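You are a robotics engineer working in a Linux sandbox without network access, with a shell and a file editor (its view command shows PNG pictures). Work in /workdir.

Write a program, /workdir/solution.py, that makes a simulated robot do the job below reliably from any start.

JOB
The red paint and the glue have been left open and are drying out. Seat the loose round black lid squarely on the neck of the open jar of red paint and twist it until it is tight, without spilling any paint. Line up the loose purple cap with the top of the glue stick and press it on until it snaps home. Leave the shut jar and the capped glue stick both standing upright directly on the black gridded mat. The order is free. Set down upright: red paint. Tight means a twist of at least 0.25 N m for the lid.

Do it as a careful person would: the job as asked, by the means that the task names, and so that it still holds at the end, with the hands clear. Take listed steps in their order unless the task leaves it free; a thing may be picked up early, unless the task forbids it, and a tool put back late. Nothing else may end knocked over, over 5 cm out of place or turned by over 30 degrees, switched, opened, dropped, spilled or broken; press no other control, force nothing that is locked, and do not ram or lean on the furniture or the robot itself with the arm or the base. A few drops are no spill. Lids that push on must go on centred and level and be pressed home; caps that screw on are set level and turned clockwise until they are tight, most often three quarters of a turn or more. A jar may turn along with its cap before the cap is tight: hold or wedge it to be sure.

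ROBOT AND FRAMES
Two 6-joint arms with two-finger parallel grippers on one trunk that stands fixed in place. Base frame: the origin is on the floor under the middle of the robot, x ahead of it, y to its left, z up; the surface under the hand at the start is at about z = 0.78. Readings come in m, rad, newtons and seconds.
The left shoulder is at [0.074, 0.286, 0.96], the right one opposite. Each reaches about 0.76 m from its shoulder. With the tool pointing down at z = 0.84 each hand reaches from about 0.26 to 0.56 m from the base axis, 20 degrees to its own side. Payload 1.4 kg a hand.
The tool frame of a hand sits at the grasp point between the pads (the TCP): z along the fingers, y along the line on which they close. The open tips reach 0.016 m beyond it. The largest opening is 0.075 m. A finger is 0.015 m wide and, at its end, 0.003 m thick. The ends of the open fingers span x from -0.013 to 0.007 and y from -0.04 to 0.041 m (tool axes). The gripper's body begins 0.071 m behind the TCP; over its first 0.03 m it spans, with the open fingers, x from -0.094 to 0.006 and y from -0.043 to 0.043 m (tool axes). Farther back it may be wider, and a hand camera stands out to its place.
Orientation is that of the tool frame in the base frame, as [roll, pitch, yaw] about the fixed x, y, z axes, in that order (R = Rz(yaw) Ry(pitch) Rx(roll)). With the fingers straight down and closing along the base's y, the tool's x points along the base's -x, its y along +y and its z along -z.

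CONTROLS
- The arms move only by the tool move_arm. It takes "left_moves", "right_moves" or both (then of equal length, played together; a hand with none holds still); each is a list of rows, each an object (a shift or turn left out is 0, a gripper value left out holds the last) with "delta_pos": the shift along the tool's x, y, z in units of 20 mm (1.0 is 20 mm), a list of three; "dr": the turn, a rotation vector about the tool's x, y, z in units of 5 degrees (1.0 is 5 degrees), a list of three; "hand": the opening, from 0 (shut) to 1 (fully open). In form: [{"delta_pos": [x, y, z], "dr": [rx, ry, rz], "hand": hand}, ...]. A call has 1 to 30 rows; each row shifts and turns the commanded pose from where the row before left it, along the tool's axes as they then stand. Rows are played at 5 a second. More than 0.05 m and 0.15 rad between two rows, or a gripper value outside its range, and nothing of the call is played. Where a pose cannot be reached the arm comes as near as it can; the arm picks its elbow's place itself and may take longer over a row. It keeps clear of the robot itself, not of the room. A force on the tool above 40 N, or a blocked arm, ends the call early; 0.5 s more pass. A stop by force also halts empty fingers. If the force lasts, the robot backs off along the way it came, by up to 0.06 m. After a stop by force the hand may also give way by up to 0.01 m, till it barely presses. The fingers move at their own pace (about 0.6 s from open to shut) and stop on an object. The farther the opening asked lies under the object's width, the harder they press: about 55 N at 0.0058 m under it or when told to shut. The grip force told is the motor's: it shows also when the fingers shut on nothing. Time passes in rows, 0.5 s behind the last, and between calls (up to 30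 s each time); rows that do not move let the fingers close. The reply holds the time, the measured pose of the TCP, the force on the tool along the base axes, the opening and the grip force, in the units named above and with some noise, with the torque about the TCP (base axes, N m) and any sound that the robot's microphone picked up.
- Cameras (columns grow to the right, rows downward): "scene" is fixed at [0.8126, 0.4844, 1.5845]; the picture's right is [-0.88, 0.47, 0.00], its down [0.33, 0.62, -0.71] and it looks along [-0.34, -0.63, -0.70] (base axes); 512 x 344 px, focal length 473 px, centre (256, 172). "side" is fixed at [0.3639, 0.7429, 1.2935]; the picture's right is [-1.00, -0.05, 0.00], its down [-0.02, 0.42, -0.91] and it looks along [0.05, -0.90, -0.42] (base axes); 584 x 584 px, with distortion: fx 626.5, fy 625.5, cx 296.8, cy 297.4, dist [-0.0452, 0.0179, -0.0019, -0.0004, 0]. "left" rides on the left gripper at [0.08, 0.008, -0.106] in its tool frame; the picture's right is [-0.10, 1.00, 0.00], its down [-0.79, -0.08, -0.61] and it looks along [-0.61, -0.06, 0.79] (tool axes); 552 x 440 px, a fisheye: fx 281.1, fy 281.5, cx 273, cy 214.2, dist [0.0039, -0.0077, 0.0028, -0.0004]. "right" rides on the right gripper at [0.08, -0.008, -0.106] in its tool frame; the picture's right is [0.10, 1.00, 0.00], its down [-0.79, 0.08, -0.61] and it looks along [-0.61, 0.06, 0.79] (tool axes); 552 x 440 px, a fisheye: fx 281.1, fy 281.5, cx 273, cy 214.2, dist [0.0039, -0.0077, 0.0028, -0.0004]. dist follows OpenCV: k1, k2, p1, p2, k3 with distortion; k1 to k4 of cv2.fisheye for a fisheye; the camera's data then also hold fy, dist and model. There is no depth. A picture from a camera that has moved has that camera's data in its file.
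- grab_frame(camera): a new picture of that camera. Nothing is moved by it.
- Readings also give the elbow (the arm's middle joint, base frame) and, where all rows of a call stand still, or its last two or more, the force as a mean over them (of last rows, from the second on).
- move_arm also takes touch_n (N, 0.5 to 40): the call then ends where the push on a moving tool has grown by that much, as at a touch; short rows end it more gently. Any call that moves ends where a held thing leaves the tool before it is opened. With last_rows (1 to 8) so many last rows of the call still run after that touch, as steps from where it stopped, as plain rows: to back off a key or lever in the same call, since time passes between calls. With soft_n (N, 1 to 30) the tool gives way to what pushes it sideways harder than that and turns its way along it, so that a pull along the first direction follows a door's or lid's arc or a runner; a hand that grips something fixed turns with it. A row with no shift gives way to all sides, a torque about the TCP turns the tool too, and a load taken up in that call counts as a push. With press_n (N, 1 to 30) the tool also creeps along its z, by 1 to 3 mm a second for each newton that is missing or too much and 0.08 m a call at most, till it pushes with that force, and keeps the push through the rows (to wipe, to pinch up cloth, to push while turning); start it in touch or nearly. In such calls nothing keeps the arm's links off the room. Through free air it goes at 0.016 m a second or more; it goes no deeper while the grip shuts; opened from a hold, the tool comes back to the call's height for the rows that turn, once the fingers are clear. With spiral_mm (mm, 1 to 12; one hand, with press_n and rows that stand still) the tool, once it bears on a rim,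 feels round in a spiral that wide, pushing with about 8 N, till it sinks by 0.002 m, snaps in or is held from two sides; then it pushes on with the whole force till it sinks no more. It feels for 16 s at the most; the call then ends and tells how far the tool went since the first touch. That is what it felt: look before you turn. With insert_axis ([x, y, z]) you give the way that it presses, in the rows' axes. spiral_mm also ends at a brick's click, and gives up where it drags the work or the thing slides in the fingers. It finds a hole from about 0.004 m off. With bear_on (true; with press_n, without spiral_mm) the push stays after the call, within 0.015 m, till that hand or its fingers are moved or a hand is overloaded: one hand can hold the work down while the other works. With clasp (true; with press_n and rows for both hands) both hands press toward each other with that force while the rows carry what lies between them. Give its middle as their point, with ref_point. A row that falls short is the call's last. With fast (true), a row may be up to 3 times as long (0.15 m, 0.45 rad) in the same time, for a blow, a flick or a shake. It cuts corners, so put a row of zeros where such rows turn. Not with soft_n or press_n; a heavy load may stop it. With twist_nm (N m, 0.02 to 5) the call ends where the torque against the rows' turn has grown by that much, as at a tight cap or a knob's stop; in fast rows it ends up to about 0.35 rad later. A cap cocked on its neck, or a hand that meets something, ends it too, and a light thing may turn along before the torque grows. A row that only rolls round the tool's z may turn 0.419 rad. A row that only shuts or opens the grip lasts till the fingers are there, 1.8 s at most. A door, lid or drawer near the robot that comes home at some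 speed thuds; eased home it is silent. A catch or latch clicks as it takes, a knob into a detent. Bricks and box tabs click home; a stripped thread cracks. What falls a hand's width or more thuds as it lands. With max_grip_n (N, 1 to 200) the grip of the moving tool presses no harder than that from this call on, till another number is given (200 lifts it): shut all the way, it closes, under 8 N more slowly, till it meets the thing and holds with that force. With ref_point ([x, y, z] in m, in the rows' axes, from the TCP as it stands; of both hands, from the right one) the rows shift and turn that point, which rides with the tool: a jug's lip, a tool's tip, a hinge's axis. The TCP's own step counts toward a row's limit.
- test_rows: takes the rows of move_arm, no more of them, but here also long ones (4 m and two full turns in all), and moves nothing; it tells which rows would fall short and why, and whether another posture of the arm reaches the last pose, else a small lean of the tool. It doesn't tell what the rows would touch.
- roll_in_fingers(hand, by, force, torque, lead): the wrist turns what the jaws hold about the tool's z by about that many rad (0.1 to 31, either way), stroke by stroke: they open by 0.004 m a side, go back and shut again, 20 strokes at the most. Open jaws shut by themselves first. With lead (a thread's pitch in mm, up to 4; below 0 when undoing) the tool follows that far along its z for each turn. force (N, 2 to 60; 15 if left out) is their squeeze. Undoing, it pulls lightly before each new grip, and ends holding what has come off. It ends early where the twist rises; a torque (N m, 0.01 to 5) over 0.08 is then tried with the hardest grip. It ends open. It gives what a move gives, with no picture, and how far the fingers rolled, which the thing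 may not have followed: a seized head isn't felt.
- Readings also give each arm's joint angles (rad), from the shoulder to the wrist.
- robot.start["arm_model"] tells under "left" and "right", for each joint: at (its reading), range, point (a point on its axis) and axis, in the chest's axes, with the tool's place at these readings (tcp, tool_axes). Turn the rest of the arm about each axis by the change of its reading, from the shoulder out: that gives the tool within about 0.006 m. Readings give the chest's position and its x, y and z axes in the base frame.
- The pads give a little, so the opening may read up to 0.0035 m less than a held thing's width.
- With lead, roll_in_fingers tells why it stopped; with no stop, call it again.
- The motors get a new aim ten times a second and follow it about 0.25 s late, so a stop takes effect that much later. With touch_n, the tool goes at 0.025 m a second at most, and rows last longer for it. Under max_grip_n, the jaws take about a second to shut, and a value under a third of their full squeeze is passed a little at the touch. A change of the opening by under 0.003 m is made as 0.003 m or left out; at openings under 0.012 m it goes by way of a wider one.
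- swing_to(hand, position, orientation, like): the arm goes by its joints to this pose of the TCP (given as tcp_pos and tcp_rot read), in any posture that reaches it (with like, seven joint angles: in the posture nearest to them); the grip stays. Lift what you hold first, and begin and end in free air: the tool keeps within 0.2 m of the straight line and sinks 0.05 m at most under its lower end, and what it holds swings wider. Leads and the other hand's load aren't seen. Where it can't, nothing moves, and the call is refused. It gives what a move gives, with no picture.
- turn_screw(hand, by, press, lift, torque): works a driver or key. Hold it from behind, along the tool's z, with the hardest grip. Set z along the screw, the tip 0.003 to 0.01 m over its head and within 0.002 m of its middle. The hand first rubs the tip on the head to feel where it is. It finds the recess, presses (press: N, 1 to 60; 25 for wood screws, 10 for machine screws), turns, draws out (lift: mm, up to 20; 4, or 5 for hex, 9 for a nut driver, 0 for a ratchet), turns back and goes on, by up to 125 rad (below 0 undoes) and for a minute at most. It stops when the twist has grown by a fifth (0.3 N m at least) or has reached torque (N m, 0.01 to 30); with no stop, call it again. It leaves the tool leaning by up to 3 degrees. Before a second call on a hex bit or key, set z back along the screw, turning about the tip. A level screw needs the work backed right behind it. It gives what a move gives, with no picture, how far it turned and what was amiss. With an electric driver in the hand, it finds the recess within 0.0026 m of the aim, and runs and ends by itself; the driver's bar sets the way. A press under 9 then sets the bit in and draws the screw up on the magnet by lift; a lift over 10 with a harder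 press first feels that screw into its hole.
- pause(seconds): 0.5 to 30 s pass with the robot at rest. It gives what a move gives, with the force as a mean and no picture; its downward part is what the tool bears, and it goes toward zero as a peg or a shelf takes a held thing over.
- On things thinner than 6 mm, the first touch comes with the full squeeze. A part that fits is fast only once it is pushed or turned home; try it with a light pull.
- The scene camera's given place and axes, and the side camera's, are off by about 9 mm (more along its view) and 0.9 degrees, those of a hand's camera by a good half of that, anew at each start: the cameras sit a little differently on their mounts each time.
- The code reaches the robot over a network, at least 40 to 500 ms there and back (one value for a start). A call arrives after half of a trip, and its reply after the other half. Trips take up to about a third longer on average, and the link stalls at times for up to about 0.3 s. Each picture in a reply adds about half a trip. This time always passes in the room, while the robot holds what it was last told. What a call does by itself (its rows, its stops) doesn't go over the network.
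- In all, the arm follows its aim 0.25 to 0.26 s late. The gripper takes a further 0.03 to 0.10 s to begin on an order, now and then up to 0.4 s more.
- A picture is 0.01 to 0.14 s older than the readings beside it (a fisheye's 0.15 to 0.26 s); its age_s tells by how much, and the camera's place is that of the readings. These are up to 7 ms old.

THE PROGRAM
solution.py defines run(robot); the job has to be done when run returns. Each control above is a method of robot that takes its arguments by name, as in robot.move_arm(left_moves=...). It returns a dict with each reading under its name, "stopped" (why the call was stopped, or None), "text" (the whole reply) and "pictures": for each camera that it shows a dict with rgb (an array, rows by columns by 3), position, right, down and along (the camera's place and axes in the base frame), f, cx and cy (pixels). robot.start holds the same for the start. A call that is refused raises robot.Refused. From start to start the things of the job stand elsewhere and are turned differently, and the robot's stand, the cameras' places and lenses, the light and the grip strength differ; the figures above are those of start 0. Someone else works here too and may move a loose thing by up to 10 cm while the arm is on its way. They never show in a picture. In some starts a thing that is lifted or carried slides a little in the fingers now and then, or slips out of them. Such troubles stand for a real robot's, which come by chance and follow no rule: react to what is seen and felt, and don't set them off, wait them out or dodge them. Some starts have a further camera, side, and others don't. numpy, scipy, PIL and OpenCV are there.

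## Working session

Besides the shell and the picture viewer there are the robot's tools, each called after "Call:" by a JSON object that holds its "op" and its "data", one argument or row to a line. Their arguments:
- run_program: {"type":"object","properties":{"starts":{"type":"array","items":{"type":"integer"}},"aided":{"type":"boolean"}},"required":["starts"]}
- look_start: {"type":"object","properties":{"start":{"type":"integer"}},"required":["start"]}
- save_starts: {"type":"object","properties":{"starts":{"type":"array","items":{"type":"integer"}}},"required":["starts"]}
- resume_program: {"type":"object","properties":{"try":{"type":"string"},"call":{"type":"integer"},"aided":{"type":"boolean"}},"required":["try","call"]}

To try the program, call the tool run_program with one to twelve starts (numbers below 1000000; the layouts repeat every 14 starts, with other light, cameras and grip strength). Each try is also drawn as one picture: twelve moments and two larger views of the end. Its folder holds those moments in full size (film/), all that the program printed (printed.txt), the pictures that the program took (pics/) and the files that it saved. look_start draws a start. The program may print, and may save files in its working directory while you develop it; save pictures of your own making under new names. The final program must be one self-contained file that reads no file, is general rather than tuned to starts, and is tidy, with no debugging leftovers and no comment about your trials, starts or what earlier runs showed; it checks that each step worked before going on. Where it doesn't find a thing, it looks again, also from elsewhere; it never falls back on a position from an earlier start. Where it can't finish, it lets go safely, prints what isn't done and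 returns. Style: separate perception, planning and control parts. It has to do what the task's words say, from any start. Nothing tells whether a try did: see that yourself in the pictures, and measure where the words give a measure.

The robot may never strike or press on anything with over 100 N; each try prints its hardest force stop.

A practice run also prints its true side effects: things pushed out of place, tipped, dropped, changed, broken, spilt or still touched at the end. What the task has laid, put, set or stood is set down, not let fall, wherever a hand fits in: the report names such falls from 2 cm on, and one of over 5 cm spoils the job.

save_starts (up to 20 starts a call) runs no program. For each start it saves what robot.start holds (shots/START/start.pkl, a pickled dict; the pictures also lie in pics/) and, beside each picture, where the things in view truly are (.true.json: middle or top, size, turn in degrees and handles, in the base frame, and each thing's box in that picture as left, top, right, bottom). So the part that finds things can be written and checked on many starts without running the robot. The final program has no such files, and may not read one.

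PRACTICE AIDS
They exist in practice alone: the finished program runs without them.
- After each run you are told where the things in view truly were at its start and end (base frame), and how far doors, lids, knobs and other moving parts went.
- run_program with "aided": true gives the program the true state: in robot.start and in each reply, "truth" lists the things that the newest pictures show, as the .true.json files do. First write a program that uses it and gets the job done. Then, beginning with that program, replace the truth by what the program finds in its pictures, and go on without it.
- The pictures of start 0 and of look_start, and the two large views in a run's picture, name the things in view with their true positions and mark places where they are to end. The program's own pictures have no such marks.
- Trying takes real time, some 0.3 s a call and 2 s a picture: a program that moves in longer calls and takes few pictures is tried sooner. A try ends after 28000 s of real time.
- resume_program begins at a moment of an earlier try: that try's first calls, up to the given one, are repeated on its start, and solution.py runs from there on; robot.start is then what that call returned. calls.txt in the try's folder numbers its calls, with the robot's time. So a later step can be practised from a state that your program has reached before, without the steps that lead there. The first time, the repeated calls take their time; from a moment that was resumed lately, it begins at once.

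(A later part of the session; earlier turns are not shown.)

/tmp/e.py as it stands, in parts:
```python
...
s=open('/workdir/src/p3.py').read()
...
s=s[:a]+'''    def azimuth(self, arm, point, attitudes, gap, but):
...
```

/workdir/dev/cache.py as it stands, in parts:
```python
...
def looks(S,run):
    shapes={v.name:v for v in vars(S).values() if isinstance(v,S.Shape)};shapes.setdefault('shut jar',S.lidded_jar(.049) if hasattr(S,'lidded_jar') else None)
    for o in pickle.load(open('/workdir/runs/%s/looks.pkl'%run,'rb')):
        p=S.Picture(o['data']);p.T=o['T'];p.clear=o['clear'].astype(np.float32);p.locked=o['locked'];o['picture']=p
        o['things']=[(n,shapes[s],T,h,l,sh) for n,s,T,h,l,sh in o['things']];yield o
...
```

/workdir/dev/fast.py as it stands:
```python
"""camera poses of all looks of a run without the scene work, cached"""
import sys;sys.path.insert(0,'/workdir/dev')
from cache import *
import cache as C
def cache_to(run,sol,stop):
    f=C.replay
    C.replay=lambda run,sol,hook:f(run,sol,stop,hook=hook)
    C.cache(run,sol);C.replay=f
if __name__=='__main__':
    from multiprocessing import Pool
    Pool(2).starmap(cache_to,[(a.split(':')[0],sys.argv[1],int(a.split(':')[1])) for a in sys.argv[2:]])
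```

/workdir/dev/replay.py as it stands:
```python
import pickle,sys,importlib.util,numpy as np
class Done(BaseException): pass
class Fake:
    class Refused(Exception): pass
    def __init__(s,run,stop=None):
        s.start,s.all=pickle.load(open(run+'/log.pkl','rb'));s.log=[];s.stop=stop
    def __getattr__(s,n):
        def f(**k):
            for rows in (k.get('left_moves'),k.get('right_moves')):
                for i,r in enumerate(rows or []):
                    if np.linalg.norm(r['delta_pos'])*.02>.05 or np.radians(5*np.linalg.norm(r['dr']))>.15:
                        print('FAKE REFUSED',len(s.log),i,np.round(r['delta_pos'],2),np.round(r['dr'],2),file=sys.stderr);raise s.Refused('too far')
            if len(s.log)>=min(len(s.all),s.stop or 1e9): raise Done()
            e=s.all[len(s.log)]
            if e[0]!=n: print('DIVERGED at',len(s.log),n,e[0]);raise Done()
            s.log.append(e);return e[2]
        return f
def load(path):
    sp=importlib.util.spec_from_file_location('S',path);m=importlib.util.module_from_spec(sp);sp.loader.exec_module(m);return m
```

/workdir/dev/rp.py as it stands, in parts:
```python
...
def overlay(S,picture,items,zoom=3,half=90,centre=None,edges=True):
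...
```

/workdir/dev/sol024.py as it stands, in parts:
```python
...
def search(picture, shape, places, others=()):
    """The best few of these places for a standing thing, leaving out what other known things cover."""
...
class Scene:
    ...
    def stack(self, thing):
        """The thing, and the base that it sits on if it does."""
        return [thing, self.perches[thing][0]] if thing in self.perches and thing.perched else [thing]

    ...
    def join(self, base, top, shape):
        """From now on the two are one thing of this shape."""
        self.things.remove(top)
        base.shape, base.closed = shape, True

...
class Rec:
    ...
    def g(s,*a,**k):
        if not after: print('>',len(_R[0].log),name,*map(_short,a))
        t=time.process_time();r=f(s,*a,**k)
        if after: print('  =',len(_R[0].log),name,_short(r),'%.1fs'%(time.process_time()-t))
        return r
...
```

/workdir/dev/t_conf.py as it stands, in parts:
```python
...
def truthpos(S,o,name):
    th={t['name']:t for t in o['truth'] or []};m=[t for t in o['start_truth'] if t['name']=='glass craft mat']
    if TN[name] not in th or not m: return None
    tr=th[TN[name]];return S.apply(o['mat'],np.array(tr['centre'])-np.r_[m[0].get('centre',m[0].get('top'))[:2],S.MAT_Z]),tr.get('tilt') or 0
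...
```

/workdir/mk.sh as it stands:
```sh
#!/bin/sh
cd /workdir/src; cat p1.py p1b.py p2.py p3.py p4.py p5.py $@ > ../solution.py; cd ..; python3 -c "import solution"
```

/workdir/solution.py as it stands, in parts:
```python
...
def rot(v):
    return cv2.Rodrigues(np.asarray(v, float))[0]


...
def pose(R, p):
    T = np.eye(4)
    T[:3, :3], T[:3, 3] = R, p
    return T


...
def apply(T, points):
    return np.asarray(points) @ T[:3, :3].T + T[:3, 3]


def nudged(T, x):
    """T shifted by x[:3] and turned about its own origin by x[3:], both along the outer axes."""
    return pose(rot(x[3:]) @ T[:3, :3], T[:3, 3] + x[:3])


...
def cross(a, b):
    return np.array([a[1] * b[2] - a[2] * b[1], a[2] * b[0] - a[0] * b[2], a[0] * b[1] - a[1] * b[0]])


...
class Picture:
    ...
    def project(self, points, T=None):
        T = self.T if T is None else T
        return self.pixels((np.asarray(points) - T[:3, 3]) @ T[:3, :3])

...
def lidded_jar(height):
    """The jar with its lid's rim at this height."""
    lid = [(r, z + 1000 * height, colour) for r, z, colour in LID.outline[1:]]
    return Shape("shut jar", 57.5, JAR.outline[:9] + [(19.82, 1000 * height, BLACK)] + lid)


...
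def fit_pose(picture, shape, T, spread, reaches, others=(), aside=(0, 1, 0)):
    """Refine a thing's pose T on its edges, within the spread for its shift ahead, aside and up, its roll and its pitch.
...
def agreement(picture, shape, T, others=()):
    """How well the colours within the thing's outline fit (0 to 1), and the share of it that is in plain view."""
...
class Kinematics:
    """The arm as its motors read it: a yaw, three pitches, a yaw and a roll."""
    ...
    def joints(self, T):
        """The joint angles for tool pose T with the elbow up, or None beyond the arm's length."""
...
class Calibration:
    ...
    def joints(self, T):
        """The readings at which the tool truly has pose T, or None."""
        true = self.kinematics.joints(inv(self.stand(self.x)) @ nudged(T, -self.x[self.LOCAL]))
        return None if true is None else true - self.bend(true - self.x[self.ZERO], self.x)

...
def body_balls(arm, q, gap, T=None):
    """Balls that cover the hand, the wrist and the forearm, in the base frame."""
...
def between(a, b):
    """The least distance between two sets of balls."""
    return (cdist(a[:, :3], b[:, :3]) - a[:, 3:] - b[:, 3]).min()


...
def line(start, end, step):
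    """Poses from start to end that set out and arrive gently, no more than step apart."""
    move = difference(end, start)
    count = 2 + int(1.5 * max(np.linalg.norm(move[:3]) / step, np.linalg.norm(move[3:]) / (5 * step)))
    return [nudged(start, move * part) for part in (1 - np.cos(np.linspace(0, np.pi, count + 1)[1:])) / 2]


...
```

View /workdir/pics/z.png

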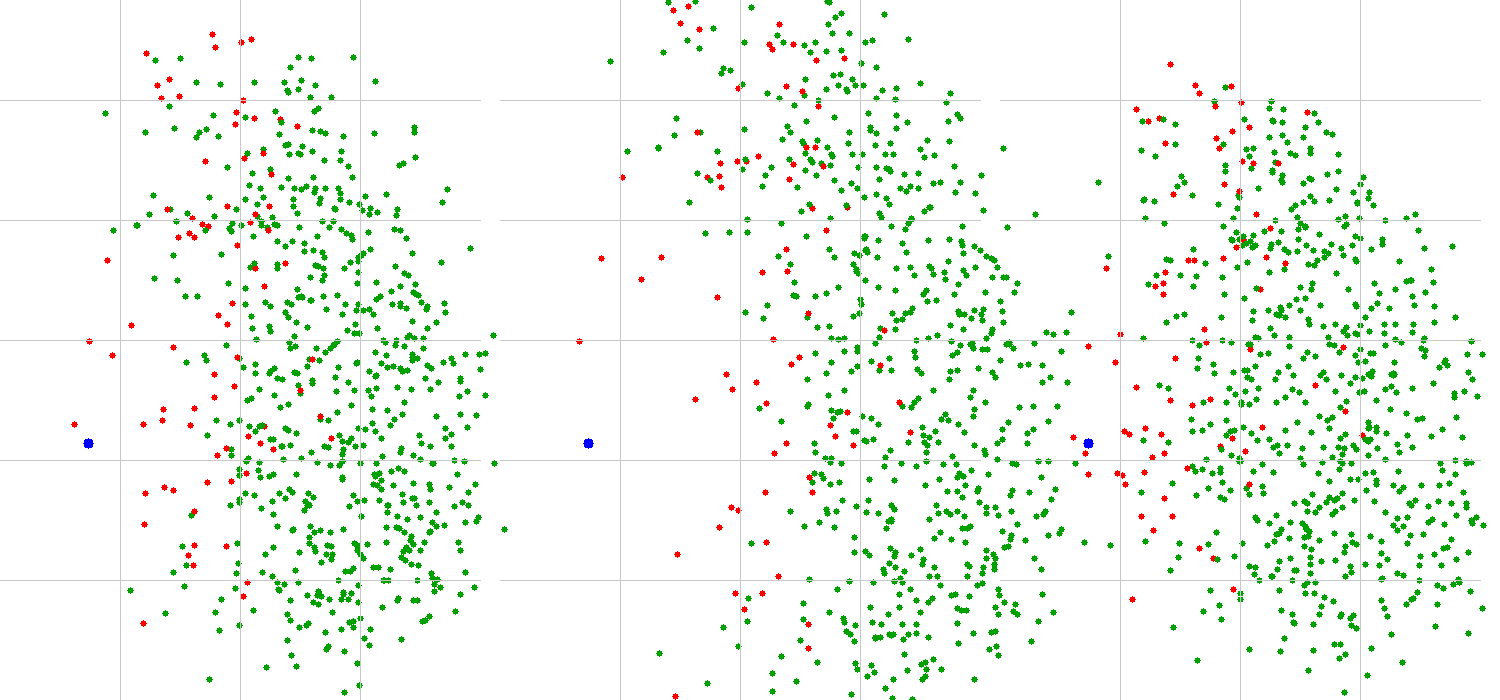

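```bash
cd /workdir && cat > /tmp/a.py <<'E'
import sys;sys.path.insert(0,'/workdir/dev')
from rp import *
S=load('/workdir/solution.py');np.set_printoptions(precision=3,suppress=True,linewidth=200)
st,log=pickle.load(open('/workdir/runs/024_start25/log.pkl','rb'))
K=S.Kinematics(st,'right')
def rd(r): return S.pose(S.Rotation.from_euler('xyz',r['right_tcp_rot']).as_matrix(),r['right_tcp_pos'])
T=rd(st)
for i,(n,a,r) in enumerate(log[:352]):
    if 'right_moves' in a:
        qs=[]
        for x in a['right_moves']:
            T=T@S.pose(S.rot(np.radians(np.array(x['dr'])*5)),np.array(x['delta_pos'])*.02);qs.append(K.joints(T))
        qs=np.array(qs);d=qs[-1]-K.joints(rd(r))
        if i>325 or r['stopped']: print(i+1,'max J4 %.3f'%qs[:,3].max(),'cmd-q',d,r['stopped'])
        if r['stopped']: T=rd(r)
E
python3 /tmp/a.py | tail -18
cat > /tmp/b.py <<'E'
import sys;sys.path.insert(0,'/workdir/dev')
from rp import *
S=load('/workdir/solution.py');st,out=pickle.load(open('runs/025_start0/probe.pkl','rb'))
K={h:S.Kinematics(st,h) for h in('left','right')}
np.set_printoptions(precision=3,suppress=True,linewidth=200)
B=[];Y=[];Q=[]
class A: pass
for h,q,T,r in out:
    a=A();a.kinematics=K[h];b=S.body_balls(a,q,.075,T)*[1,1 if h=='left' else -1,1,1];B.append(b);Y.append('short' in r);Q.append(q)
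B=np.array(B);Y=np.array(Y);Q=np.array(Q);pickle.dump((B,Y,Q),open('/tmp/B.pkl','wb'))
sh=(np.hypot(B[...,0]-.074,B[...,1]-.286)-B[...,3])[:,:-5]
tr=(np.hypot(B[...,0],B[...,1])-B[...,3])
cam=np.array([S.between(b[-17:-9],b[-7:]) for b in B])
F=np.c_[sh.min(1),tr.min(1),(B[...,0]-B[...,3])[:,:-5].min(1),cam]
im=np.full((600,1200,3),255,np.uint8)
for f,y in zip(F,Y):
    c=(0,0,255) if y else (0,160,0)
    cv2.circle(im,(int(50+f[0]*2000),int(100+f[3]*4000)),2,c,-1);cv2.circle(im,(int(650+f[2]*2000),int(100+f[3]*4000)),2,c,-1)
for k in range(5):
    cv2.line(im,(0,100+k*100),(1200,100+k*100),(200,200,200))
    for o in(50,650): cv2.line(im,(o+k*100,0),(o+k*100,600),(200,200,200))
cv2.imwrite('pics/z.png',im)
E
python3 /tmp/b.py
```

```text
328 max J4 -0.103 cmd-q [ 0.001  0.01   0.018 -0.054  0.012  0.007] None
330 max J4 -0.260 cmd-q [-0.     0.005  0.013 -0.033  0.007  0.009] None
332 max J4 -0.133 cmd-q [-0.001 -0.022  0.027 -0.044  0.004  0.011] None
334 max J4 1.217 cmd-q [ 0.002 -0.006  0.038 -0.034  0.005  0.009] None
335 max J4 1.454 cmd-q [ 0.    -0.003  0.032 -0.03  -0.002  0.012] None
337 max J4 1.472 cmd-q [-0.005 -0.025  0.03  -0.037 -0.013  0.011] None
338 max J4 1.280 cmd-q [-0.006 -0.004  0.031 -0.041 -0.009  0.018] None
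339 max J4 1.233 cmd-q [-0.003  0.002  0.02  -0.035 -0.012  0.004] None
340 max J4 1.251 cmd-q [-0.     0.002  0.014 -0.02  -0.006  0.012] None
341 max J4 1.462 cmd-q [ 0.001 -0.017  0.036 -0.034 -0.011  0.017] None
343 max J4 1.487 cmd-q [-0.009 -0.034  0.053 -0.054 -0.011  0.02 ] None
345 max J4 0.862 cmd-q [-0.006 -0.003  0.049 -0.056 -0.005  0.019] None
348 max J4 0.721 cmd-q [-0.003 -0.005  0.03  -0.039 -0.003  0.007] None
349 max J4 0.740 cmd-q [-0.003 -0.003  0.029 -0.036 -0.002  0.008] None
350 max J4 0.944 cmd-q [-0.004 -0.043  0.046 -0.043 -0.003  0.008] None
351 max J4 1.455 cmd-q [-0.042 -0.061  0.101 -0.059 -0.023 -0.014] None
352 max J4 1.506 cmd-q [ 1.094  0.025  0.796 -0.973  0.14   0.536] None
```

View /workdir/pics/z.png

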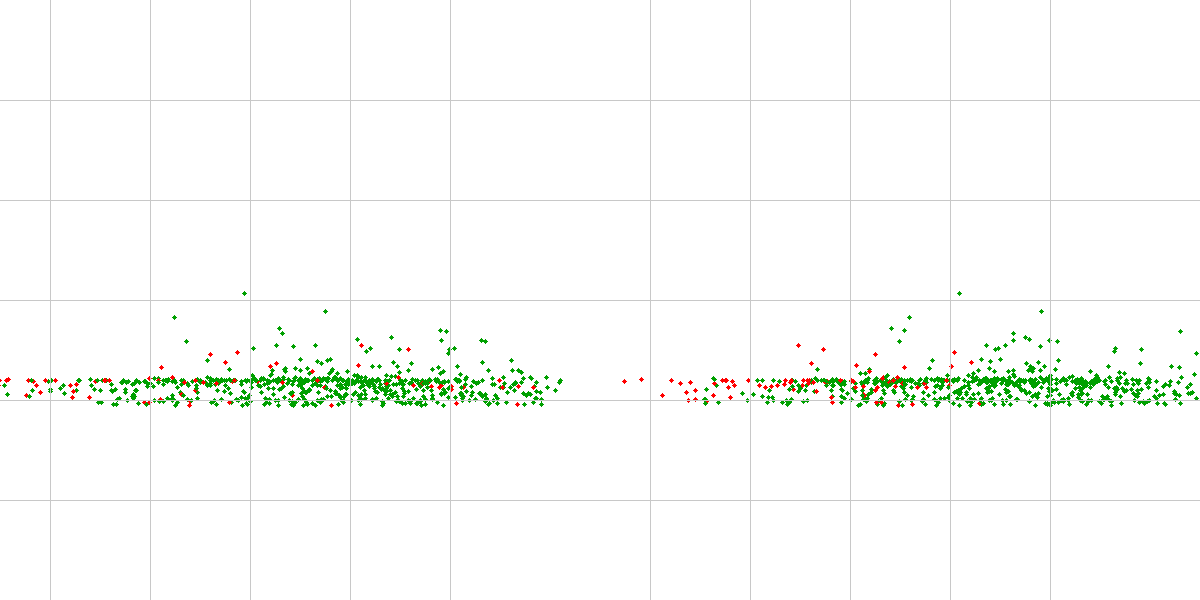

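```bash
cd /workdir && sed -i "s/if i>325 or r\['stopped'\]/if 300<i<329 or r['stopped']/; s/'cmd-q',d,/'cmd-q',d,'q',K.joints(rd(r)),r['right_ft_force'],/" /tmp/a.py; python3 /tmp/a.py | tail -19; cat > /tmp/c.py <<'E'
import pickle,numpy as np
from scipy.optimize import differential_evolution as de
np.set_printoptions(precision=3,suppress=True,linewidth=200)
B,Y,Q=pickle.load(open('/tmp/B.pkl','rb'))
def box(p,b): return np.linalg.norm(np.maximum(np.stack([b[...,0]-p[0],np.abs(b[...,1]-p[3])-p[1],b[...,2]-p[2]],-1),0),axis=-1)-b[...,3]
def f(p): return np.minimum(box(p[:4],B),box(p[4:8],B)).min(1)-p[8]
def loss(p): d=f(p);return (1/(1+np.exp(np.clip(np.where(Y,-d,d)/.003,-30,30)))).sum()
r=de(loss,[(0,.25),(0,.45),(.7,1.2),(0,.3)]*2+[(0,.03)],popsize=8,maxiter=40,seed=0,polish=False);d=f(r.x)
print(r.x,r.fun,(Y&(d>0)).sum(),(~Y&(d<0)).sum(),Y.sum());print(np.c_[d,Q][Y&(d>0)][:12])
E
timeout 500 python3 /tmp/c.py
```

```text
303 max J4 1.454 cmd-q [-0.005 -0.017  0.01   0.001 -0.003 -0.003] q [-0.398  0.259  1.297  1.452  1.575  0.002] [3.7, -0.9, 1.4] None
325 max J4 1.446 cmd-q [ 0.007 -0.002  0.008 -0.009  0.004  0.003] q [1.019 0.239 2.017 0.343 1.817 0.302] [-0.3, -1.8, 2.1] None
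326 max J4 0.331 cmd-q [ 0.004 -0.008  0.036 -0.052  0.019  0.017] q [ 1.022  0.236  2.3   -0.094  1.908  0.418] [1.7, 2.1, -0.5] None
328 max J4 -0.103 cmd-q [ 0.001  0.01   0.018 -0.054  0.012  0.007] q [ 0.987  0.411  2.254 -0.233  1.882  0.389] [-2.3, -2.5, 1.2] None
[0.035 0.123 1.052 0.284 0.15  0.247 0.84  0.171 0.019] 22.839558791069933 11 6 80
[[ 0.014 -0.686 -0.845  2.682  0.543  1.505 -0.069]
 [ 0.037  0.089 -0.555  2.632  0.594  1.467 -0.2  ]
 [ 0.001 -0.168 -0.923  2.704  0.56   2.112  0.463]
 [ 0.004  0.838 -0.793  2.767  0.509  2.287  0.703]
 [ 0.013  0.134 -0.452  2.684  0.725  1.562 -0.045]
 [ 0.002  0.909  0.146  2.473  0.021  1.249 -0.523]
 [ 0.03  -0.075 -0.722  2.617  0.521  1.666  0.107]
 [ 0.003  0.412 -0.551  2.619  1.016  1.843  1.359]
 [ 0.025  0.051 -0.305  2.744  0.38   1.576  0.015]
 [ 0.004  0.718 -0.368  2.662  0.521  1.624  0.156]
 [ 0.008  0.035 -0.891  2.672  0.529  1.41  -0.145]]
```

View /workdir/start0/pics/000_scene.png

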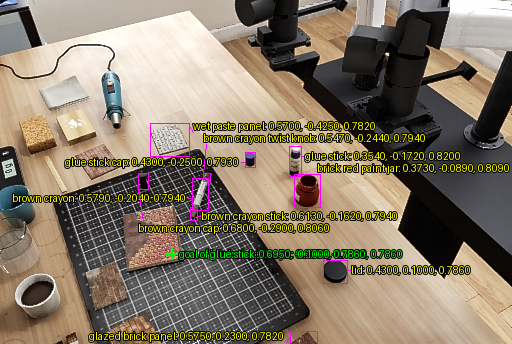

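```bash
cd /workdir && python3 - <<'E'
import pickle,numpy as np,re
np.set_printoptions(precision=3,suppress=True,linewidth=200)
st,out=pickle.load(open('runs/025_start0/probe.pkl','rb'));B,Y,Q=pickle.load(open('/tmp/B.pkl','rb'))
k=0
for (h,q,T,r),b in zip(out,B):
    if 'short' in r and q[2]<2.55:
        i=(b[:,0]-b[:,3]).argmin();print(h[0],q,T[:3,3],'minx',b[i],re.search('short by ([^;]*)',r)[1]);k+=1
        if k>22: break
E
```

```text
l [0.976 0.517 1.952 0.868 1.5   0.344] [0.185 0.067 0.809] minx [0.144 0.175 1.19  0.047] 0.025 m and 0.052 rad
l [0.082 0.25  2.455 0.797 1.207 0.757] [0.189 0.201 0.826] minx [0.145 0.293 1.216 0.047] 0.027 m and 0.052 rad
l [ 1.043 -0.149  2.536  0.292  1.683  0.22 ] [0.199 0.079 0.849] minx [0.05  0.317 1.221 0.047] 0.009 m and 0.017 rad
l [1.32  0.25  2.162 0.251 1.894 0.548] [ 0.182 -0.051  0.844] minx [0.081 0.217 1.216 0.047] 0.041 m and 0.087 rad
l [ 1.128  0.305  2.236  0.141  1.292 -0.507] [ 0.191 -0.035  0.812] minx [0.103 0.21  1.212 0.047] 0.073 m and 0.279 rad
l [ 0.912 -0.045  2.401  0.761  1.342 -1.463] [0.202 0.125 0.847] minx [0.065 0.293 1.224 0.047] 0.011 m and 0.087 rad
l [ 1.065  0.514  2.404  0.766  1.964 -0.566] [0.192 0.238 0.796] minx [0.133 0.169 1.19  0.047] 0.057 m and 0.367 rad
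l [ 0.735  0.064  2.549  0.482  1.562 -0.178] [0.198 0.184 0.8  ] minx [0.087 0.275 1.223 0.047] 0.032 m and 0.105 rad
l [ 0.743  0.065  2.373  0.705  0.861 -1.572] [0.187 0.081 0.847] minx [0.087 0.275 1.223 0.047] 0.041 m and 0.262 rad
l [ 1.348  0.473  2.277 -0.038  2.563  1.07 ] [ 0.253 -0.017  0.803] minx [0.091 0.163 1.195 0.047] 0.118 m and 0.227 rad
l [1.081 0.355 2.095 0.579 1.636 0.522] [0.193 0.027 0.813] minx [0.113 0.201 1.207 0.047] 0.023 m and 0.052 rad
l [-1.17   0.218  2.195  1.046  1.326  0.638] [0.191 0.44  0.868] minx [0.09  0.371 1.218 0.047] 0.015 m and 0.087 rad
l [ 1.117  0.347  2.151  0.56   1.442 -0.992] [0.206 0.036 0.803] minx [0.108 0.201 1.208 0.047] 0.049 m and 0.262 rad
l [0.962 0.358 2.179 0.757 2.341 1.787] [0.288 0.121 0.818] minx [0.124 0.208 1.207 0.047] 0.029 m and 0.052 rad
r [ 0.175  0.015  2.399  1.025  1.664 -0.294] [ 0.185 -0.307  0.865] minx [0.084 0.296 1.224 0.047] 0.01 m and 0.035 rad
r [ 1.022  0.391  2.254 -0.126  1.917  0.442] [0.3   0.017 0.801] minx [0.123 0.197 1.204 0.047] 0.05 m and 0.087 rad
r [ 0.394  0.248  2.444  0.837  1.859 -0.61 ] [ 0.204 -0.317  0.826] minx [0.138 0.268 1.216 0.047] 0.003 m and 0.017 rad
r [1.127 0.495 2.066 0.55  2.359 1.528] [ 0.282 -0.035  0.798] minx [0.122 0.169 1.192 0.047] 0.071 m and 0.105 rad
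r [ 0.909  0.146  2.473  0.021  1.249 -0.523] [ 0.228 -0.033  0.811] minx [0.096 0.254 1.221 0.047] 0.006 m and 0.017 rad
r [ 1.149  0.248  2.156  1.031  1.75  -0.532] [ 0.185 -0.148  0.862] minx [0.095 0.223 1.216 0.047] 0.033 m and 0.192 rad
r [ 1.051  0.237  2.199  0.669  1.513 -1.002] [ 0.219 -0.078  0.826] minx [0.101 0.229 1.217 0.047] 0.01 m and 0.052 rad
r [ 1.389  0.3    2.171 -0.023  2.252  0.649] [0.217 0.089 0.866] minx [0.078 0.204 1.212 0.047] 0.006 m and 0.017 rad
r [ 1.186  0.519  2.141 -0.413  1.695  0.099] [0.254 0.136 0.816] minx [0.117 0.16  1.189 0.047] 0.09 m and 0.244 rad
```

```bash
cd /workdir && cat > /tmp/c.py <<'E'
import pickle,numpy as np
np.set_printoptions(precision=3,suppress=True,linewidth=200)
B,Y,Q=pickle.load(open('/tmp/B.pkl','rb'))
k=Q[:,2]<2.6;B,Y,Q=B[k],Y[k],Q[k];print(len(Y),Y.sum())
for X in (.12,.14,.16,.18,.2):
    o=[]
    for Z in (.80,.82,.84,.86,.88,.9):
        d=(np.hypot(np.maximum(B[...,0]-X,0),np.maximum(B[...,2]-Z,0))-B[...,3]).min(1)
        m=d[Y].max();o.append('%.3f:%3d'%(m,(d[~Y]<m).sum()))
    print(X,o)
X,Z=.16,.84
D=np.hypot(np.maximum(B[...,0]-X,0),np.maximum(B[...,2]-Z,0))-B[...,3];d=D.min(1)
for i in np.argsort(-d*Y-1e3*Y)[:8]: print(d[i].round(3),Q[i],B[i,D[i].argmin()],D[i].argmin()-B.shape[1])
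print(np.sort(d[~Y])[:20])
E
python3 /tmp/c.py
```

```text
595 39
0.12 ['0.132:240', '0.114:220', '0.098:195', '0.083:167', '0.070:152', '0.059:137']
0.14 ['0.124:259', '0.105:237', '0.087:212', '0.070:180', '0.055:150', '0.042:134']
0.16 ['0.118:292', '0.099:261', '0.079:231', '0.060:199', '0.042:161', '0.027:130']
0.18 ['0.116:334', '0.096:308', '0.076:275', '0.056:237', '0.036:197', '0.016:150']
0.2 ['0.116:380', '0.096:358', '0.076:330', '0.056:291', '0.036:258', '0.016:213']
0.079 [ 0.504 -0.971  2.591  0.992  1.756  0.304] [0.183 0.209 0.92  0.004] -81
0.06 [ 0.281 -0.827  2.586  1.034  1.773  0.506] [0.173 0.318 0.903 0.004] -81
0.017 [-1.17   0.218  2.195  1.046  1.326  0.638] [0.152 0.424 0.861 0.004] -81
0.013 [ 0.175  0.015  2.399  1.025  1.664 -0.294] [0.161 0.272 0.857 0.004] -81
0.012 [ 0.909  0.146  2.473  0.021  1.249 -0.523] [0.181 0.047 0.84  0.009] -63
0.011 [ 1.327  0.462  1.992  1.089  1.972 -0.745] [0.166 0.123 0.855 0.005] -78
0.01 [ 1.149  0.248  2.156  1.031  1.75  -0.532] [0.144 0.158 0.854 0.004] -81
0.01 [ 0.555 -0.232  2.591  0.947  1.756 -0.837] [0.143 0.294 0.854 0.004] -81
[-0.006  0.007  0.01   0.01   0.012  0.013  0.014  0.015  0.016  0.016  0.016  0.017  0.018  0.018  0.018  0.018  0.019  0.019  0.02   0.02 ]
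```

```bash
cd /workdir && cat > dev/show.sh <<'E'
#!/bin/sh
# show.sh run from to thing : log lines with only that thing's looks
sed -n "$2,$3p" runs/$1/dev.txt | python3 -c "
import sys
for l in sys.stdin:
    l=l.rstrip()
    if l.startswith('  look'):
        p=l.split(' | ');l=' | '.join(p[:1]+[x for x in p[1:] if x.startswith('$4')])
    if ' find ' in l or 'clear_hands' in l or ' lift ' in l: continue
    print(l[:150])"
E
chmod +x dev/show.sh; grep -n "INJECT\|Setback" runs/024_start25/dev.txt | cut -c1-60 | tr '\n' ';'; echo; dev/show.sh 024_start25 24 42 cap;  dev/show.sh 024_start25 150 250 cap
```

```text
23:INJECT cap 25 43;25:Setback: the cap slipped out of the fingers.;33:Setback: no hand can move the cap.;40:Setback: no hand can move the cap.;53:INJECT lid 7 30;54:Setback: the lid slipped out of the fingers.;190:Setback: the cap is upside down.;201:Setback: the cap is not where it was.;211:Setback: the cap is not where it was.;222:Setback: the cap is not where it was.;264:Setback: the right hand does not get round the cap.;270:Setback: the right arm stopped: out of reach.;
   !! 32 move_arm None ['heard: thud']
Setback: the cap slipped out of the fingers.
> 38 cap_glue
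  look 40 r lock 1.1/0.1 | cap +26/67/98/100 +L43/96/92/100 +L42/93/92/100 e[0.6 0.8 0.3] t90/90
  = 40 transfer None 0.0s
> 40 move cap <14>
  = 40 transfer None 0.0s
Setback: no hand can move the cap.
> 43 cap_glue
  = 43 transfer None 0.0s
> 43 move cap <14>
  = 43 transfer None 0.0s
Setback: no hand can move the cap.
> 45 seat_lid
  look 208 l lock 0.7/0.2 | cap +L30/75/74/100 +L31/76/74/100 +L30/75/74/100 e[0.5 0.5 0.3] t90/90
> 209 cap_glue
  = 209 transfer None 0.0s
> 209 move cap <14>
  = 209 transfer (right 0.052 0.670 [ 0.33 -0.05  0.78] 1.795) 0.2s
> 209 reach right cap 0.017 0.670 0.052 0.045
  look 211 r lock 1.6/0.1 | cap +L71/91/95/100 +L71/93/96/100 +L67/88/96/100 e[0.6 0.2 0.4] t90/90
  look 213 r lock 0.7/0.1 | cap +L75/75/98/100 +L76/76/97/100 +L76/76/97/100 e[0.2 1.1 0.4] t90/90
  settle 3 [-0.2 3.7 -3.0] -> [-0.1 0.9 -2.1 -0.0 -0.3 -0.1]
> 216 take right cap
  look 220 r lock 0.3/0.1 | cap* 54>55/55 e[-0.2 1.6 -0.3] t91/89
  = 220 transfer (right None None [ 0.33 -0.05  0.78] 1.795) 0.1s
> 220 bring right [ 0.33 -0.05  0.8 ] 1.795 True
> 221 set_down right [ 0.33 -0.05  0.78] 1.795 True
  look 222 r lock 0.8/0.1 | cap* 55>55/57 e[-0.7 1.3 -0.1] t90/90
> 224 release right
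  look 227 r lock 0.1/0.0 | cap +L68/87/97/100 e[-0.3 0.5 0.3] t90/90
> 227 move cap <14>
  = 227 transfer (right -0.471 1.789 [ 0.41 -0.02  0.78] 0.413) 0.2s
> 227 reach right cap 0.017 1.789 -0.471 0.045
  look 229 r lock 1.1/0.5 | cap +L49/72/96/100 e[-0.3 1.1 0.3] t90/90
  look 231 r nolock | cap +L69/74/98/100 e[-0.3 1.0 0.5] t90/90
  settle 2 [2.4 -0.7 -4.9] -> [0.8 0.3 -0.6 0.4 -0.1 -0.3]
> 233 take right cap
  look 237 r lock 0.9/0.2 | cap* 31>39/57 e[-1.2 1.3 -0.9] t90/91
  = 237 transfer (right None None [ 0.41 -0.02  0.78] 0.937) 0.0s
> 237 bring right [ 0.41 -0.02  0.8 ] 0.937 False
> 239 set_down right [ 0.41 -0.02  0.78] 0.937 False
  look 240 r nolock | cap* 39>35/41 e[-0.4 1.7 -0.0] t6/175
> 242 release right
  look 245 r lock 0.8/0.1 | cap +77/100/91/100 e[0.7 1.3 -0.2] t0/180
  = 245 transfer (right 0.140 0.662 [ 0.42 -0.14  0.84] 0.670) 0.1s
> 245 reach right cap 0.017 0.662 0.140 0.045
  look 247 r lock 0.4/0.2 | cap +51/75/93/100 e[0.5 0.6 -0.2] t0/180
  look 249 r lock 0.5/0.1 | capINV +50/58/95/100 e[0.9 1.0 -0.2] t0/180
  settle 3 [0.1 2.5 -3.8] -> [-0.4 0.7 1.1 -0.0 -0.3 -0.0]
> 252 take right cap
Setback: the cap is upside down.
> 256 put_back right
> 256 release right
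> 261 cap_glue
> 261 move cap <14>
  = 261 transfer (left 0.837 -0.752 [0.34 0.04 0.78] -2.058) 0.1s
> 261 reach left cap 0.017 -0.752 0.837 0.045
  look 264 l lock 1.4/0.2 | capINV +74/96/86/100 e[0.9 0.3 -0.3] t0/180
  look 266 l nolock | capINV -48/50/71/100
Setback: the cap is not where it was.
> 272 cap_glue
  look 274 r lock 0.8/0.1 | capINV -24/51/85/100 +35/78/85/100 e[0.5 0.2 -0.6] t3/180
> 274 move cap <14>
  = 274 transfer (left 0.836 -1.279 [0.34 0.04 0.78] -2.058) 0.1s
> 275 reach left cap 0.017 -1.279 0.836 0.045
  look 278 l nolock | capINV +69/92/85/100 +68/91/84/100 +69/91/84/100 e[0.9 0.2 -0.4] t0/180
  look 280 l nolock | capINV -38/49/64/100
Setback: the cap is not where it was.
> 286 inspect
  look 288 l lock 0.5/0.1 | capINV +34/79/71/100 +L32/68/69/100 +L30/71/69/100 e[1.0 0.5 -0.2] t0/180
> 289 cap_glue
> 289 move cap <14>
  = 289 transfer (left 0.839 -1.801 [0.32 0.09 0.78] 0.629) 0.2s
> 289 reach left cap 0.017 -1.801 0.839 0.045
  look 292 l lock 0.7/0.1 | capINV +50/66/68/100 +48/63/68/100 +51/67/69/100 e[0.7 -0.2 -0.3] t0/180
  look 294 l nolock | capINV -38/39/63/100
Setback: the cap is not where it was.
> 300 cap_glue
  look 302 r lock 0.4/0.1 | capINV +34/72/86/100 +37/80/87/100 e[0.4 0.4 -0.2] t0/180
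> 302 move cap <14>
  = 302 transfer (left 0.839 -0.231 [0.32 0.02 0.78] 0.486) 0.1s
> 303 reach left cap 0.017 -0.231 0.839 0.045
  look 306 l lock 1.2/0.2 | capINV +68/89/83/100 +69/88/84/100 +68/88/83/100 e[1.0 0.4 -0.3] t0/180
  look 308 l nolock | capINV +69/71/76/100 +67/68/76/100 +67/68/76/100 e[-0.4 0.9 0.2] t0/180
  settle 3 [0.1 1.3 -5.3] -> [0.1 0.2 -0.8 0.0 0.1 0.3]
> 311 take left cap
  look 315 l nolock | cap*INV 45>38/38 e[-1.0 0.6 -0.5] t0/180
  = 315 transfer (left None None [0.32 0.02 0.78] 0.486) 0.0s
> 315 bring left [0.32 0.02 0.8 ] 0.486 True
> 317 set_down left [0.32 0.02 0.78] 0.486 True
  look 318 l nolock | cap*INV 49>49/56 e[1.0 0.6 1.7] t90/91
> 320 release left
  look 323 l lock 0.4/0.1 | cap +L65/89/97/100 e[0.9 0.7 -0.6] t90/90
  = 323 transfer (right 0.785 0.502 [ 0.34 -0.07  0.78] 1.997) 0.2s
> 323 move cap <14>
  = 323 transfer (right 0.785 0.502 [ 0.34 -0.07  0.78] 1.997) 0.2s
> 324 reach right cap 0.017 0.502 0.785 0.045
  look 327 r nolock | cap +L67/96/93/100 e[2.6 -0.1 -0.9] t90/90
  look 329 r nolock | cap +L65/78/85/100 e[1.8 0.8 -0.9] t90/90
  settle 0 [1.1 -0.4 -4.5] -> [1.1 -0.4 -4.5 1.1 -0.9 -0.9]
> 329 take right cap
```

```bash
cd /workdir && grep -B1 "not where" runs/024_start30/dev.txt | grep -v "^--\|Setback" | cut -c1-230; grep -n "Setback" runs/024_start30/dev.txt | cut -c1-50 | tr '\n' ';'; echo; dev/show.sh 024_start30 26 62 cap
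```

```text
  look 175 r nolock | jar +76/49/91/38 e[2.1 4.7 -1.6] | stick +118/78/83/91 e[-1.3 1.5 -0.3] | capINV -52/50/73/100
  look 232 l lock 1.2/0.3 | jar +128/58/71/100 e[0.6 0.1 -1.2] | lidINV -L24/24/61/100 +91/93/98/100 e[1.4 0.4 0.1] t0/180
  look 282 r nolock | jar +102/63/94/98 e[-1.2 6.4 -1.6] | lidINV -19/100/84/18 | cap -L48/64/37/100
  look 296 l nolock | jar +87/45/69/55 e[2.2 -0.2 -1.5] | cap? -L38/42/34/100
  look 521 r nolock | cap? -L53/72/35/100
  look 533 r nolock | cap? -L53/58/26/100
24:Setback: the cap slipped out of the fingers.;78:Setback: the cap does not go onto the glue stic;96:Setback: the cap is not where it was.;110:Setback: the lid slipped out of the fingers.;121:Setback: the lid is upside down.;142:Setback: the lid is not where it was.;145:Setback: the left arm stopped: out of reach.;155:Setback: the cap is upside down.;182:Setback: the cap is not where it was.;193:Setback: the cap is not where it was.;208:Setback: the left arm stopped: out of reach.;351:Setback: the cap is not where it was.;362:Setback: the cap is not where it was.;389:Setback: the cap is upside down.;
> 38 cap_glue
  look 40 r lock 0.3/0.1 | cap +39/83/85/100 +40/83/87/100 e[-0.5 0.5 -0.2] t0/180
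  = 40 transfer (right 0.663 1.301 [ 0.43 -0.16  0.84] 0.093) 0.3s
> 40 reach right cap 0.017 1.301 0.663 0.045
  look 42 r lock 0.9/0.2 | cap +59/97/96/100 +59/97/96/100 +61/100/96/100 e[-0.6 0.6 -0.1] t0/180
  look 44 r lock 0.8/0.3 | cap +81/92/95/100 +81/92/95/100 +84/95/95/100 e[-0.7 -0.0 0.2] t0/180
  settle 4 [0.3 1.0 -3.9] -> [-0.3 0.3 0.9 -0.1 0.3 0.1]
> 48 take right cap
  look 52 r lock 0.6/0.0 | cap* 57>57/57 e[-0.7 -0.8 0.4] t0/180
> 52 bring right [ 0.43 -0.16  0.88] 0.093
  look 55 r lock 1.0/0.3 | cap* 33>37/37 e[-0.1 0.1 -0.3] t0/179
  look 57 r lock 0.3/0.1 | cap* 40>39/34 e[-0.4 0.1 0.4] t0/179
  settle 2 [1.5 1.0 -0.1] -> [0.1 0.3 -0.3 -0.0 0.1 0.0]
  lower 60 cap tilt 38 edge 78.7 aim [0.0 0.0 0.0] got [10.4 3.7 2.8]
  look 62 r lock 0.3/0.0 | cap* 43>42/43 e[-0.5 0.6 0.1] t0/180
  settle 7 [-0.3 0.5 1.2] -> [-0.7 0.6 1.0 0.2 0.1 0.2]
  lower 70 cap tilt 38 edge 78.7 aim [0.0 0.0 0.0] got [10.5 3.0 2.1]
  look 72 r lock 0.5/0.1 | cap* 43>43/47 e[-0.5 0.2 -0.4] t0/180
  settle 5 [-0.4 -0.3 1.8] -> [0.3 0.0 2.0 0.1 -0.1 -0.1]
  lower 78 cap tilt 38 edge 78.7 aim [0.0 0.0 0.0] got [9.7 3.6 2.1]
  look 80 r lock 0.3/0.1 | cap* 43>42/45 e[-0.3 -0.2 0.4] t0/180
  settle 4 [-1.2 -0.7 1.0] -> [0.2 0.0 1.5 0.2 -0.4 -0.1]
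  lower 85 cap tilt 38 edge 78.7 aim [0.0 0.0 0.0] got [9.6 3.5 2.2]
  look 87 r lock 0.7/0.2 | cap* 45>48/49 e[-0.6 0.0 0.3] t0/180
  settle 6 [-0.9 0.2 2.0] -> [0.3 -0.0 2.0 0.1 -0.3 0.1]
  lower 94 cap tilt 38 edge 78.7 aim [0.0 0.0 0.0] got [9.4 3.4 2.1]
  look 96 r lock 0.2/0.1 | cap* 51>48/48 e[-0.1 -0.3 0.3] t0/179
  settle 7 [-0.1 -0.5 2.0] -> [-0.1 -0.5 2.1 0.1 -0.3 -0.0]
  lower 104 cap tilt 38 edge 78.7 aim [0.0 0.0 0.0] got [9.8 3.7 2.1]
  look 106 r lock 0.3/0.1 | cap* 42>43/43 e[-0.3 0.4 -0.4] t0/180
  settle 1 [-1.1 -0.6 1.8] -> [-0.2 -0.1 2.0 0.1 -0.0 -0.1]
  lower 108 cap tilt 38 edge 78.7 aim [0.0 0.0 0.0] got [9.5 3.6 2.0]
  look 110 r lock 0.2/0.1 | cap* 42>47/45 e[0.2 -0.1 0.1] t0/180
  settle 1 [-1.1 -0.7 1.3] -> [0.1 -0.1 2.0 0.1 -0.2 -0.1]
  lower 112 cap tilt 38 edge 78.7 aim [0.0 0.0 0.0] got [10.6 4.1 2.3]
```

```bash
cd /workdir && timeout 570 python3 dev/fast.py dev/sol024.py 024_start25:330 024_start30:577 2>&1 | tail -3; ls -la runs/024_start25/looks.pkl runs/024_start30/looks.pkl
```

```text
-rw-r--r-- 1 agent agent  69255448 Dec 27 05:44 runs/024_start25/looks.pkl
-rw-r--r-- 1 agent agent 109250803 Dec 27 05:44 runs/024_start30/looks.pkl
```

```bash
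cd /workdir && cat > dev/t_ov.py <<'E'
import sys;sys.path.insert(0,'/workdir/dev')
from t_conf import *
S=load('/workdir/solution.py');ims=[]
for a in sys.argv[2:]:
    run,ns=a.split(':');ns=list(map(int,ns.split(',')))
    for o in looks(S,run):
        if o['n'] not in ns: continue
        n,shape,T,*_=[t for t in o['things'] if t[0]==sys.argv[1]][0];p=o['picture']
        im=overlay(S,p,[(shape,T)],zoom=3,half=50,edges=False);raw=overlay(S,p,[],zoom=3,half=50,centre=p.project(T[:3,3]+[0,0,shape.height/2]))
        cv2.putText(im,'%s %d'%(run[-2:],o['n']),(5,15),0,.5,(255,0,0),2);ims.append(np.vstack([im,raw]))
cv2.imwrite('/workdir/pics/z.png',np.hstack(ims))
E
python3 dev/t_ov.py cap 024_start25:266,294 024_start30:282,296,521,533; dev/show.sh 024_start30 122 143 lid; dev/show.sh 024_start30 212 262 lid
```

```text
> 210 put_back left
> 210 release left
> 214 seat_lid
> 214 move lid <14>
  = 214 transfer (left -0.581 0.813 [0.35 0.17 0.78] 0.364) 0.4s
> 214 reach left lid 0.011 0.813 -0.581 0.067
  look 216 l lock 0.9/0.3 | lidINV +74/89/98/100 e[0.6 1.1 0.5] t0/180
  look 218 l lock 1.0/0.2 | lidINV +70/66/98/100 e[0.6 0.9 0.4] t0/180
  settle 2 [0.5 -1.4 -3.8] -> [-0.5 0.4 -0.6 0.2 0.1 -0.2]
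> 220 take left lid
  look 224 l lock 0.8/0.2 | lid*INV 42>67/67 e[-0.6 0.5 -0.6] t0/180
  = 224 transfer (left None None [0.33 0.2  0.78] 0.431) 0.2s
> 224 bring left [0.33 0.2  0.8 ] 0.431 True
> 226 set_down left [0.33 0.2  0.78] 0.431 True
  look 227 l nolock | lid*INV 77>77/76 e[0.9 1.2 -0.8] t84/96
> 229 release left
  look 232 l lock 1.2/0.3 | lidINV -L24/24/61/100 +91/93/98/100 e[1.4 0.4 0.1] t0/180
Setback: the lid is not where it was.
> 320 move lid <22>
  = 320 transfer (left None None [0.32 0.2  0.78] 0.419) 0.2s
> 320 bring left [0.32 0.2  0.8 ] 0.419 False
> 322 set_down left [0.32 0.2  0.78] 0.419 False
  look 323 l nolock | lid*INV 63>64/64 e[0.6 0.9 1.1] t0/180
> 325 release left
  look 328 l lock 0.4/0.1 | lidINV +62/75/95/100 e[0.7 0.7 0.4] t0/180
> 331 seat_lid
> 331 move lid <14>
  = 331 transfer (left -0.579 0.417 [0.34 0.2  0.78] 0.443) 0.3s
> 331 reach left lid 0.011 0.417 -0.579 0.067
  look 333 l lock 0.4/0.1 | lidINV +63/77/94/100 e[1.0 0.3 0.8] t0/180
  look 335 l nolock | lidINV +87/83/96/100 e[0.6 0.4 0.8] t0/180
  settle 2 [-0.4 -0.9 -5.6] -> [-0.7 0.2 -0.1 0.2 0.2 -0.1]
> 337 take left lid
  look 341 l nolock | lid*INV 57>55/54 e[0.1 0.8 0.8] t0/180
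  = 341 transfer (left None None [0.34 0.27 0.78] -0.891) 0.2s
> 341 bring left [0.34 0.27 0.8 ] -0.891 True
> 343 set_down left [0.34 0.27 0.78] -0.891 True
  look 344 l nolock | lid*INV 77>76/76 e[-0.5 2.8 -0.9] t90/90
> 346 release left
  look 349 l nolock | lid +L101/95/96/100 e[-0.2 1.5 -1.3] t90/90
  = 349 transfer (left -0.471 -0.891 [0.38 0.17 0.78] -0.385) 0.1s
> 349 move lid <14>
  = 349 transfer (left -0.471 -0.891 [0.38 0.17 0.78] -0.385) 0.1s
> 349 reach left lid 0.011 -0.891 -0.471 0.067
  look 351 l nolock | lid +L93/94/95/100 e[-0.2 0.7 0.0] t90/90
  look 353 l nolock | lid +L129/92/96/100 e[0.0 0.7 -0.1] t91/90
  settle 2 [-0.4 2.3 -5.6] -> [-0.4 0.9 -0.6 0.2 0.1 0.2]
> 355 take left lid
  look 359 l nolock | lid* 101>101/101 e[0.2 1.3 0.2] t90/90
  = 359 transfer (left None None [0.38 0.17 0.78] -0.385) 0.0s
> 359 bring left [0.38 0.17 0.8 ] -0.385 False
> 361 set_down left [0.38 0.17 0.78] -0.385 False
  look 362 l nolock | lid* 65>68/65 e[-0.7 1.4 -0.5] t10/9
> 364 release left
  look 367 l nolock | lid +112/99/96/100 e[-0.7 1.8 0.5]
  = 367 transfer (left 0.140 -0.384 [0.36 0.04 0.83] -1.223) 0.2s
> 367 reach left lid 0.011 -0.384 0.140 0.067
  look 369 l lock 0.7/0.1 | lid +92/92/97/100 e[0.5 1.1 0.4]
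  look 371 l nolock | lid +134/89/98/100 e[0.6 1.3 0.3]
  settle 2 [-1.0 0.8 -5.4] -> [0.9 0.1 -0.6 0.0 0.0 -0.2]
> 373 take left lid
  look 377 l nolock | lid* 106>108/107 e[0.4 0.6 0.5]
> 377 bring left [0.36 0.05 0.85] -1.223
  look 379 l lock 0.8/0.2 | lid* 94>94/98 e[0.6 0.7 -0.2] t1/1
  look 381 l lock 0.4/0.1 | lid* 92>94/94 e[1.5 0.6 -0.5]
```

View /workdir/pics/z.png

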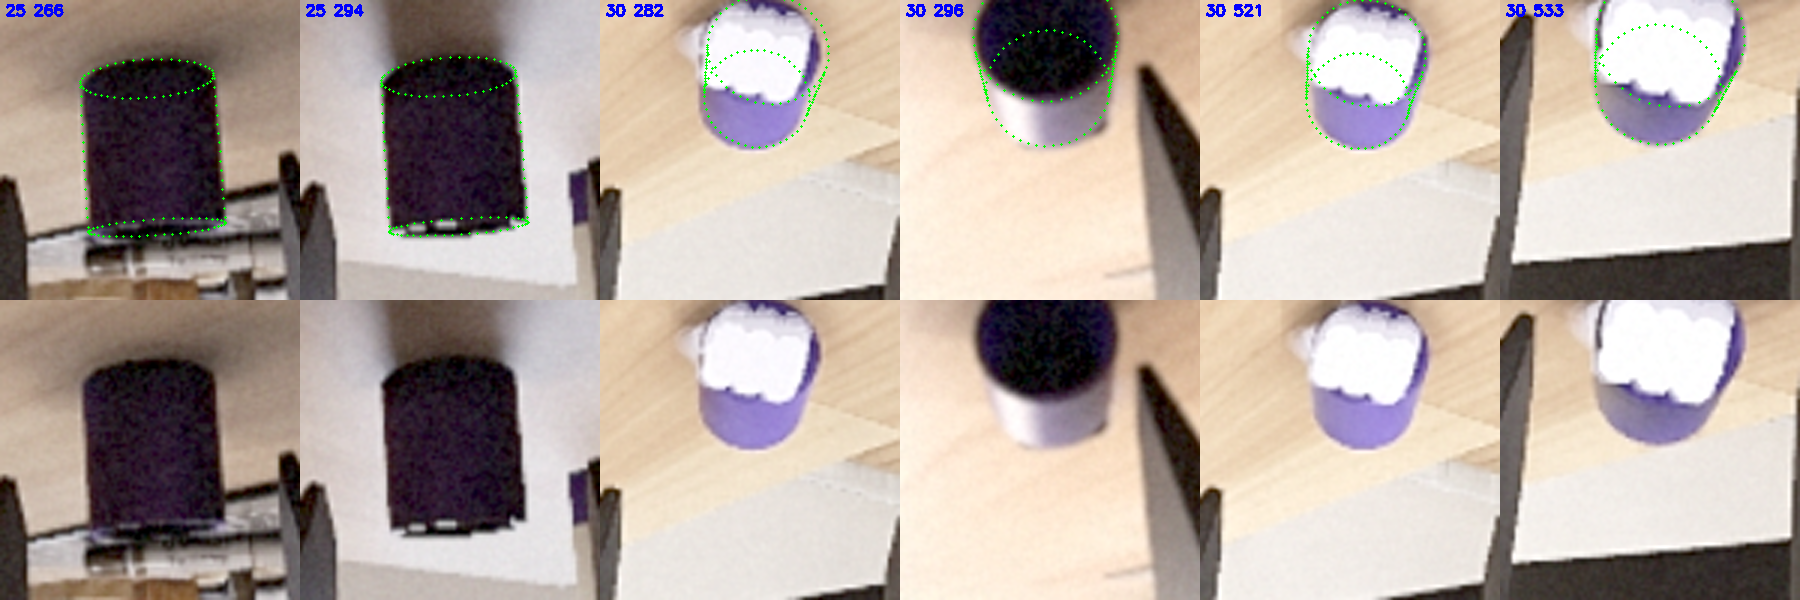

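```bash
cd /workdir && cat > dev/t_rule.py <<'E'
import sys;sys.path.insert(0,'/workdir/dev')
from t_conf import *
def work2(run):
    S=load('/workdir/solution.py');out=[];rng=np.random.default_rng(0)
    for k,o in enumerate(looks(S,run)):
        p=o['picture'];p.doubt=np.diag([.0002**2]*3+[.001**2]*3)*(1 if o['locked'] else 9)
        for n,shape,T,held,lost,sh in o['things']:
            t=truthpos(S,o,n)
            if held or t is None or T is None or t[0][2]-H[n]>.79: continue
            D=np.linalg.norm(t[0]-p.T[:3,3])
            if D>.22 and rng.random()>.3: continue
            if t[1]<1 or t[1]>179:
                foot=t[0]-[0,0,H[n]];foot[2]=S.MAT_Z if foot[2]>.783 else S.TABLE_Z;G=S.pose(np.eye(3),foot)
            elif abs(T[2,2])<.2 and np.linalg.norm(S.apply(T,[0,0,H[n]])-t[0])<.005: G=T
            else: continue
            if shape.name=='shut jar':
                l=truthpos(S,o,'lid')
                if l is not None: shape=S.lidded_jar(float(np.clip(l[0][2]-t[0][2]+.029-.0064,.049,.052)))
            others=[(s,TT) for nn,s,TT,h,l,_ in o['things'] if nn!=n and not l]
            for r in (rng.uniform(0,.004),rng.uniform(.01,.035),rng.uniform(.02,.1)):
                a=rng.uniform(0,6.28);g=S.nudged(G,np.r_[r*np.cos(a),r*np.sin(a),0,0,0,0])
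                if S.agreement(p,shape,g,others)[1]<.3: continue
                rise=np.r_[S.UP,S.cross(g[:3,3]-p.T[:3,3],S.UP)]
                F,hits,share=S.fit_pose(p,shape,g,(.01,.01,np.sqrt(rise@p.doubt@rise+.0002**2),.01,.01),(14,9,5,3,2,1.5),others)
                c,v=S.agreement(p,shape,F,others)
                out.append((shape.name,run,o['n'],r,D,1e3*np.linalg.norm(F[:2,3]-G[:2,3]),hits,share,c,v))
    return out
if __name__=='__main__':
    runs=[r.split('/')[-2] for r in glob.glob('/workdir/runs/02[2-9]*/looks.pkl')]
    out=sum(Pool().map(work2,runs,1),[]);pickle.dump(out,open('/tmp/rule.pkl','wb'));print(len(out))
E
./mk.sh; timeout 570 python3 dev/t_rule.py; cat > /tmp/d.py <<'E'
import pickle,numpy as np,cv2
o=pickle.load(open('/tmp/rule.pkl','rb'));N=np.array([x[0] for x in o]);A=np.array([x[3:] for x in o]);r,D,e,h,s,c,v=A.T
ok=(h>=15)&(v>.3);good=(e<7)&(r<.005);bad=e>10
im=np.full((440,5*330,3),255,np.uint8)
for k,n in enumerate(sorted(set(N))[:6]):
    k={'cap':0,'lid':1,'glue stick':2,'capped stick':2,'jar':3,'shut jar':4}[n]
    for i in np.nonzero(ok&(N==n)&(good|bad))[0]:
        cv2.circle(im,(int(k*330+10+300*s[i]),int(420-400*c[i])),2 if h[i]<35 else 4,(0,160,0) if good[i] else (0,0,255),1)
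    cv2.putText(im,n,(k*330+150,430),0,.5,0)
    for t in np.arange(0,1.01,.2): cv2.line(im,(int(k*330+10+300*t),20),(int(k*330+10+300*t),420),(200,200,200));cv2.line(im,(k*330+10,int(420-400*t)),(k*330+310,int(420-400*t)),(200,200,200))
cv2.imwrite('/workdir/pics/z.png',im)
E
python3 /tmp/d.py
```

```text
2742
```

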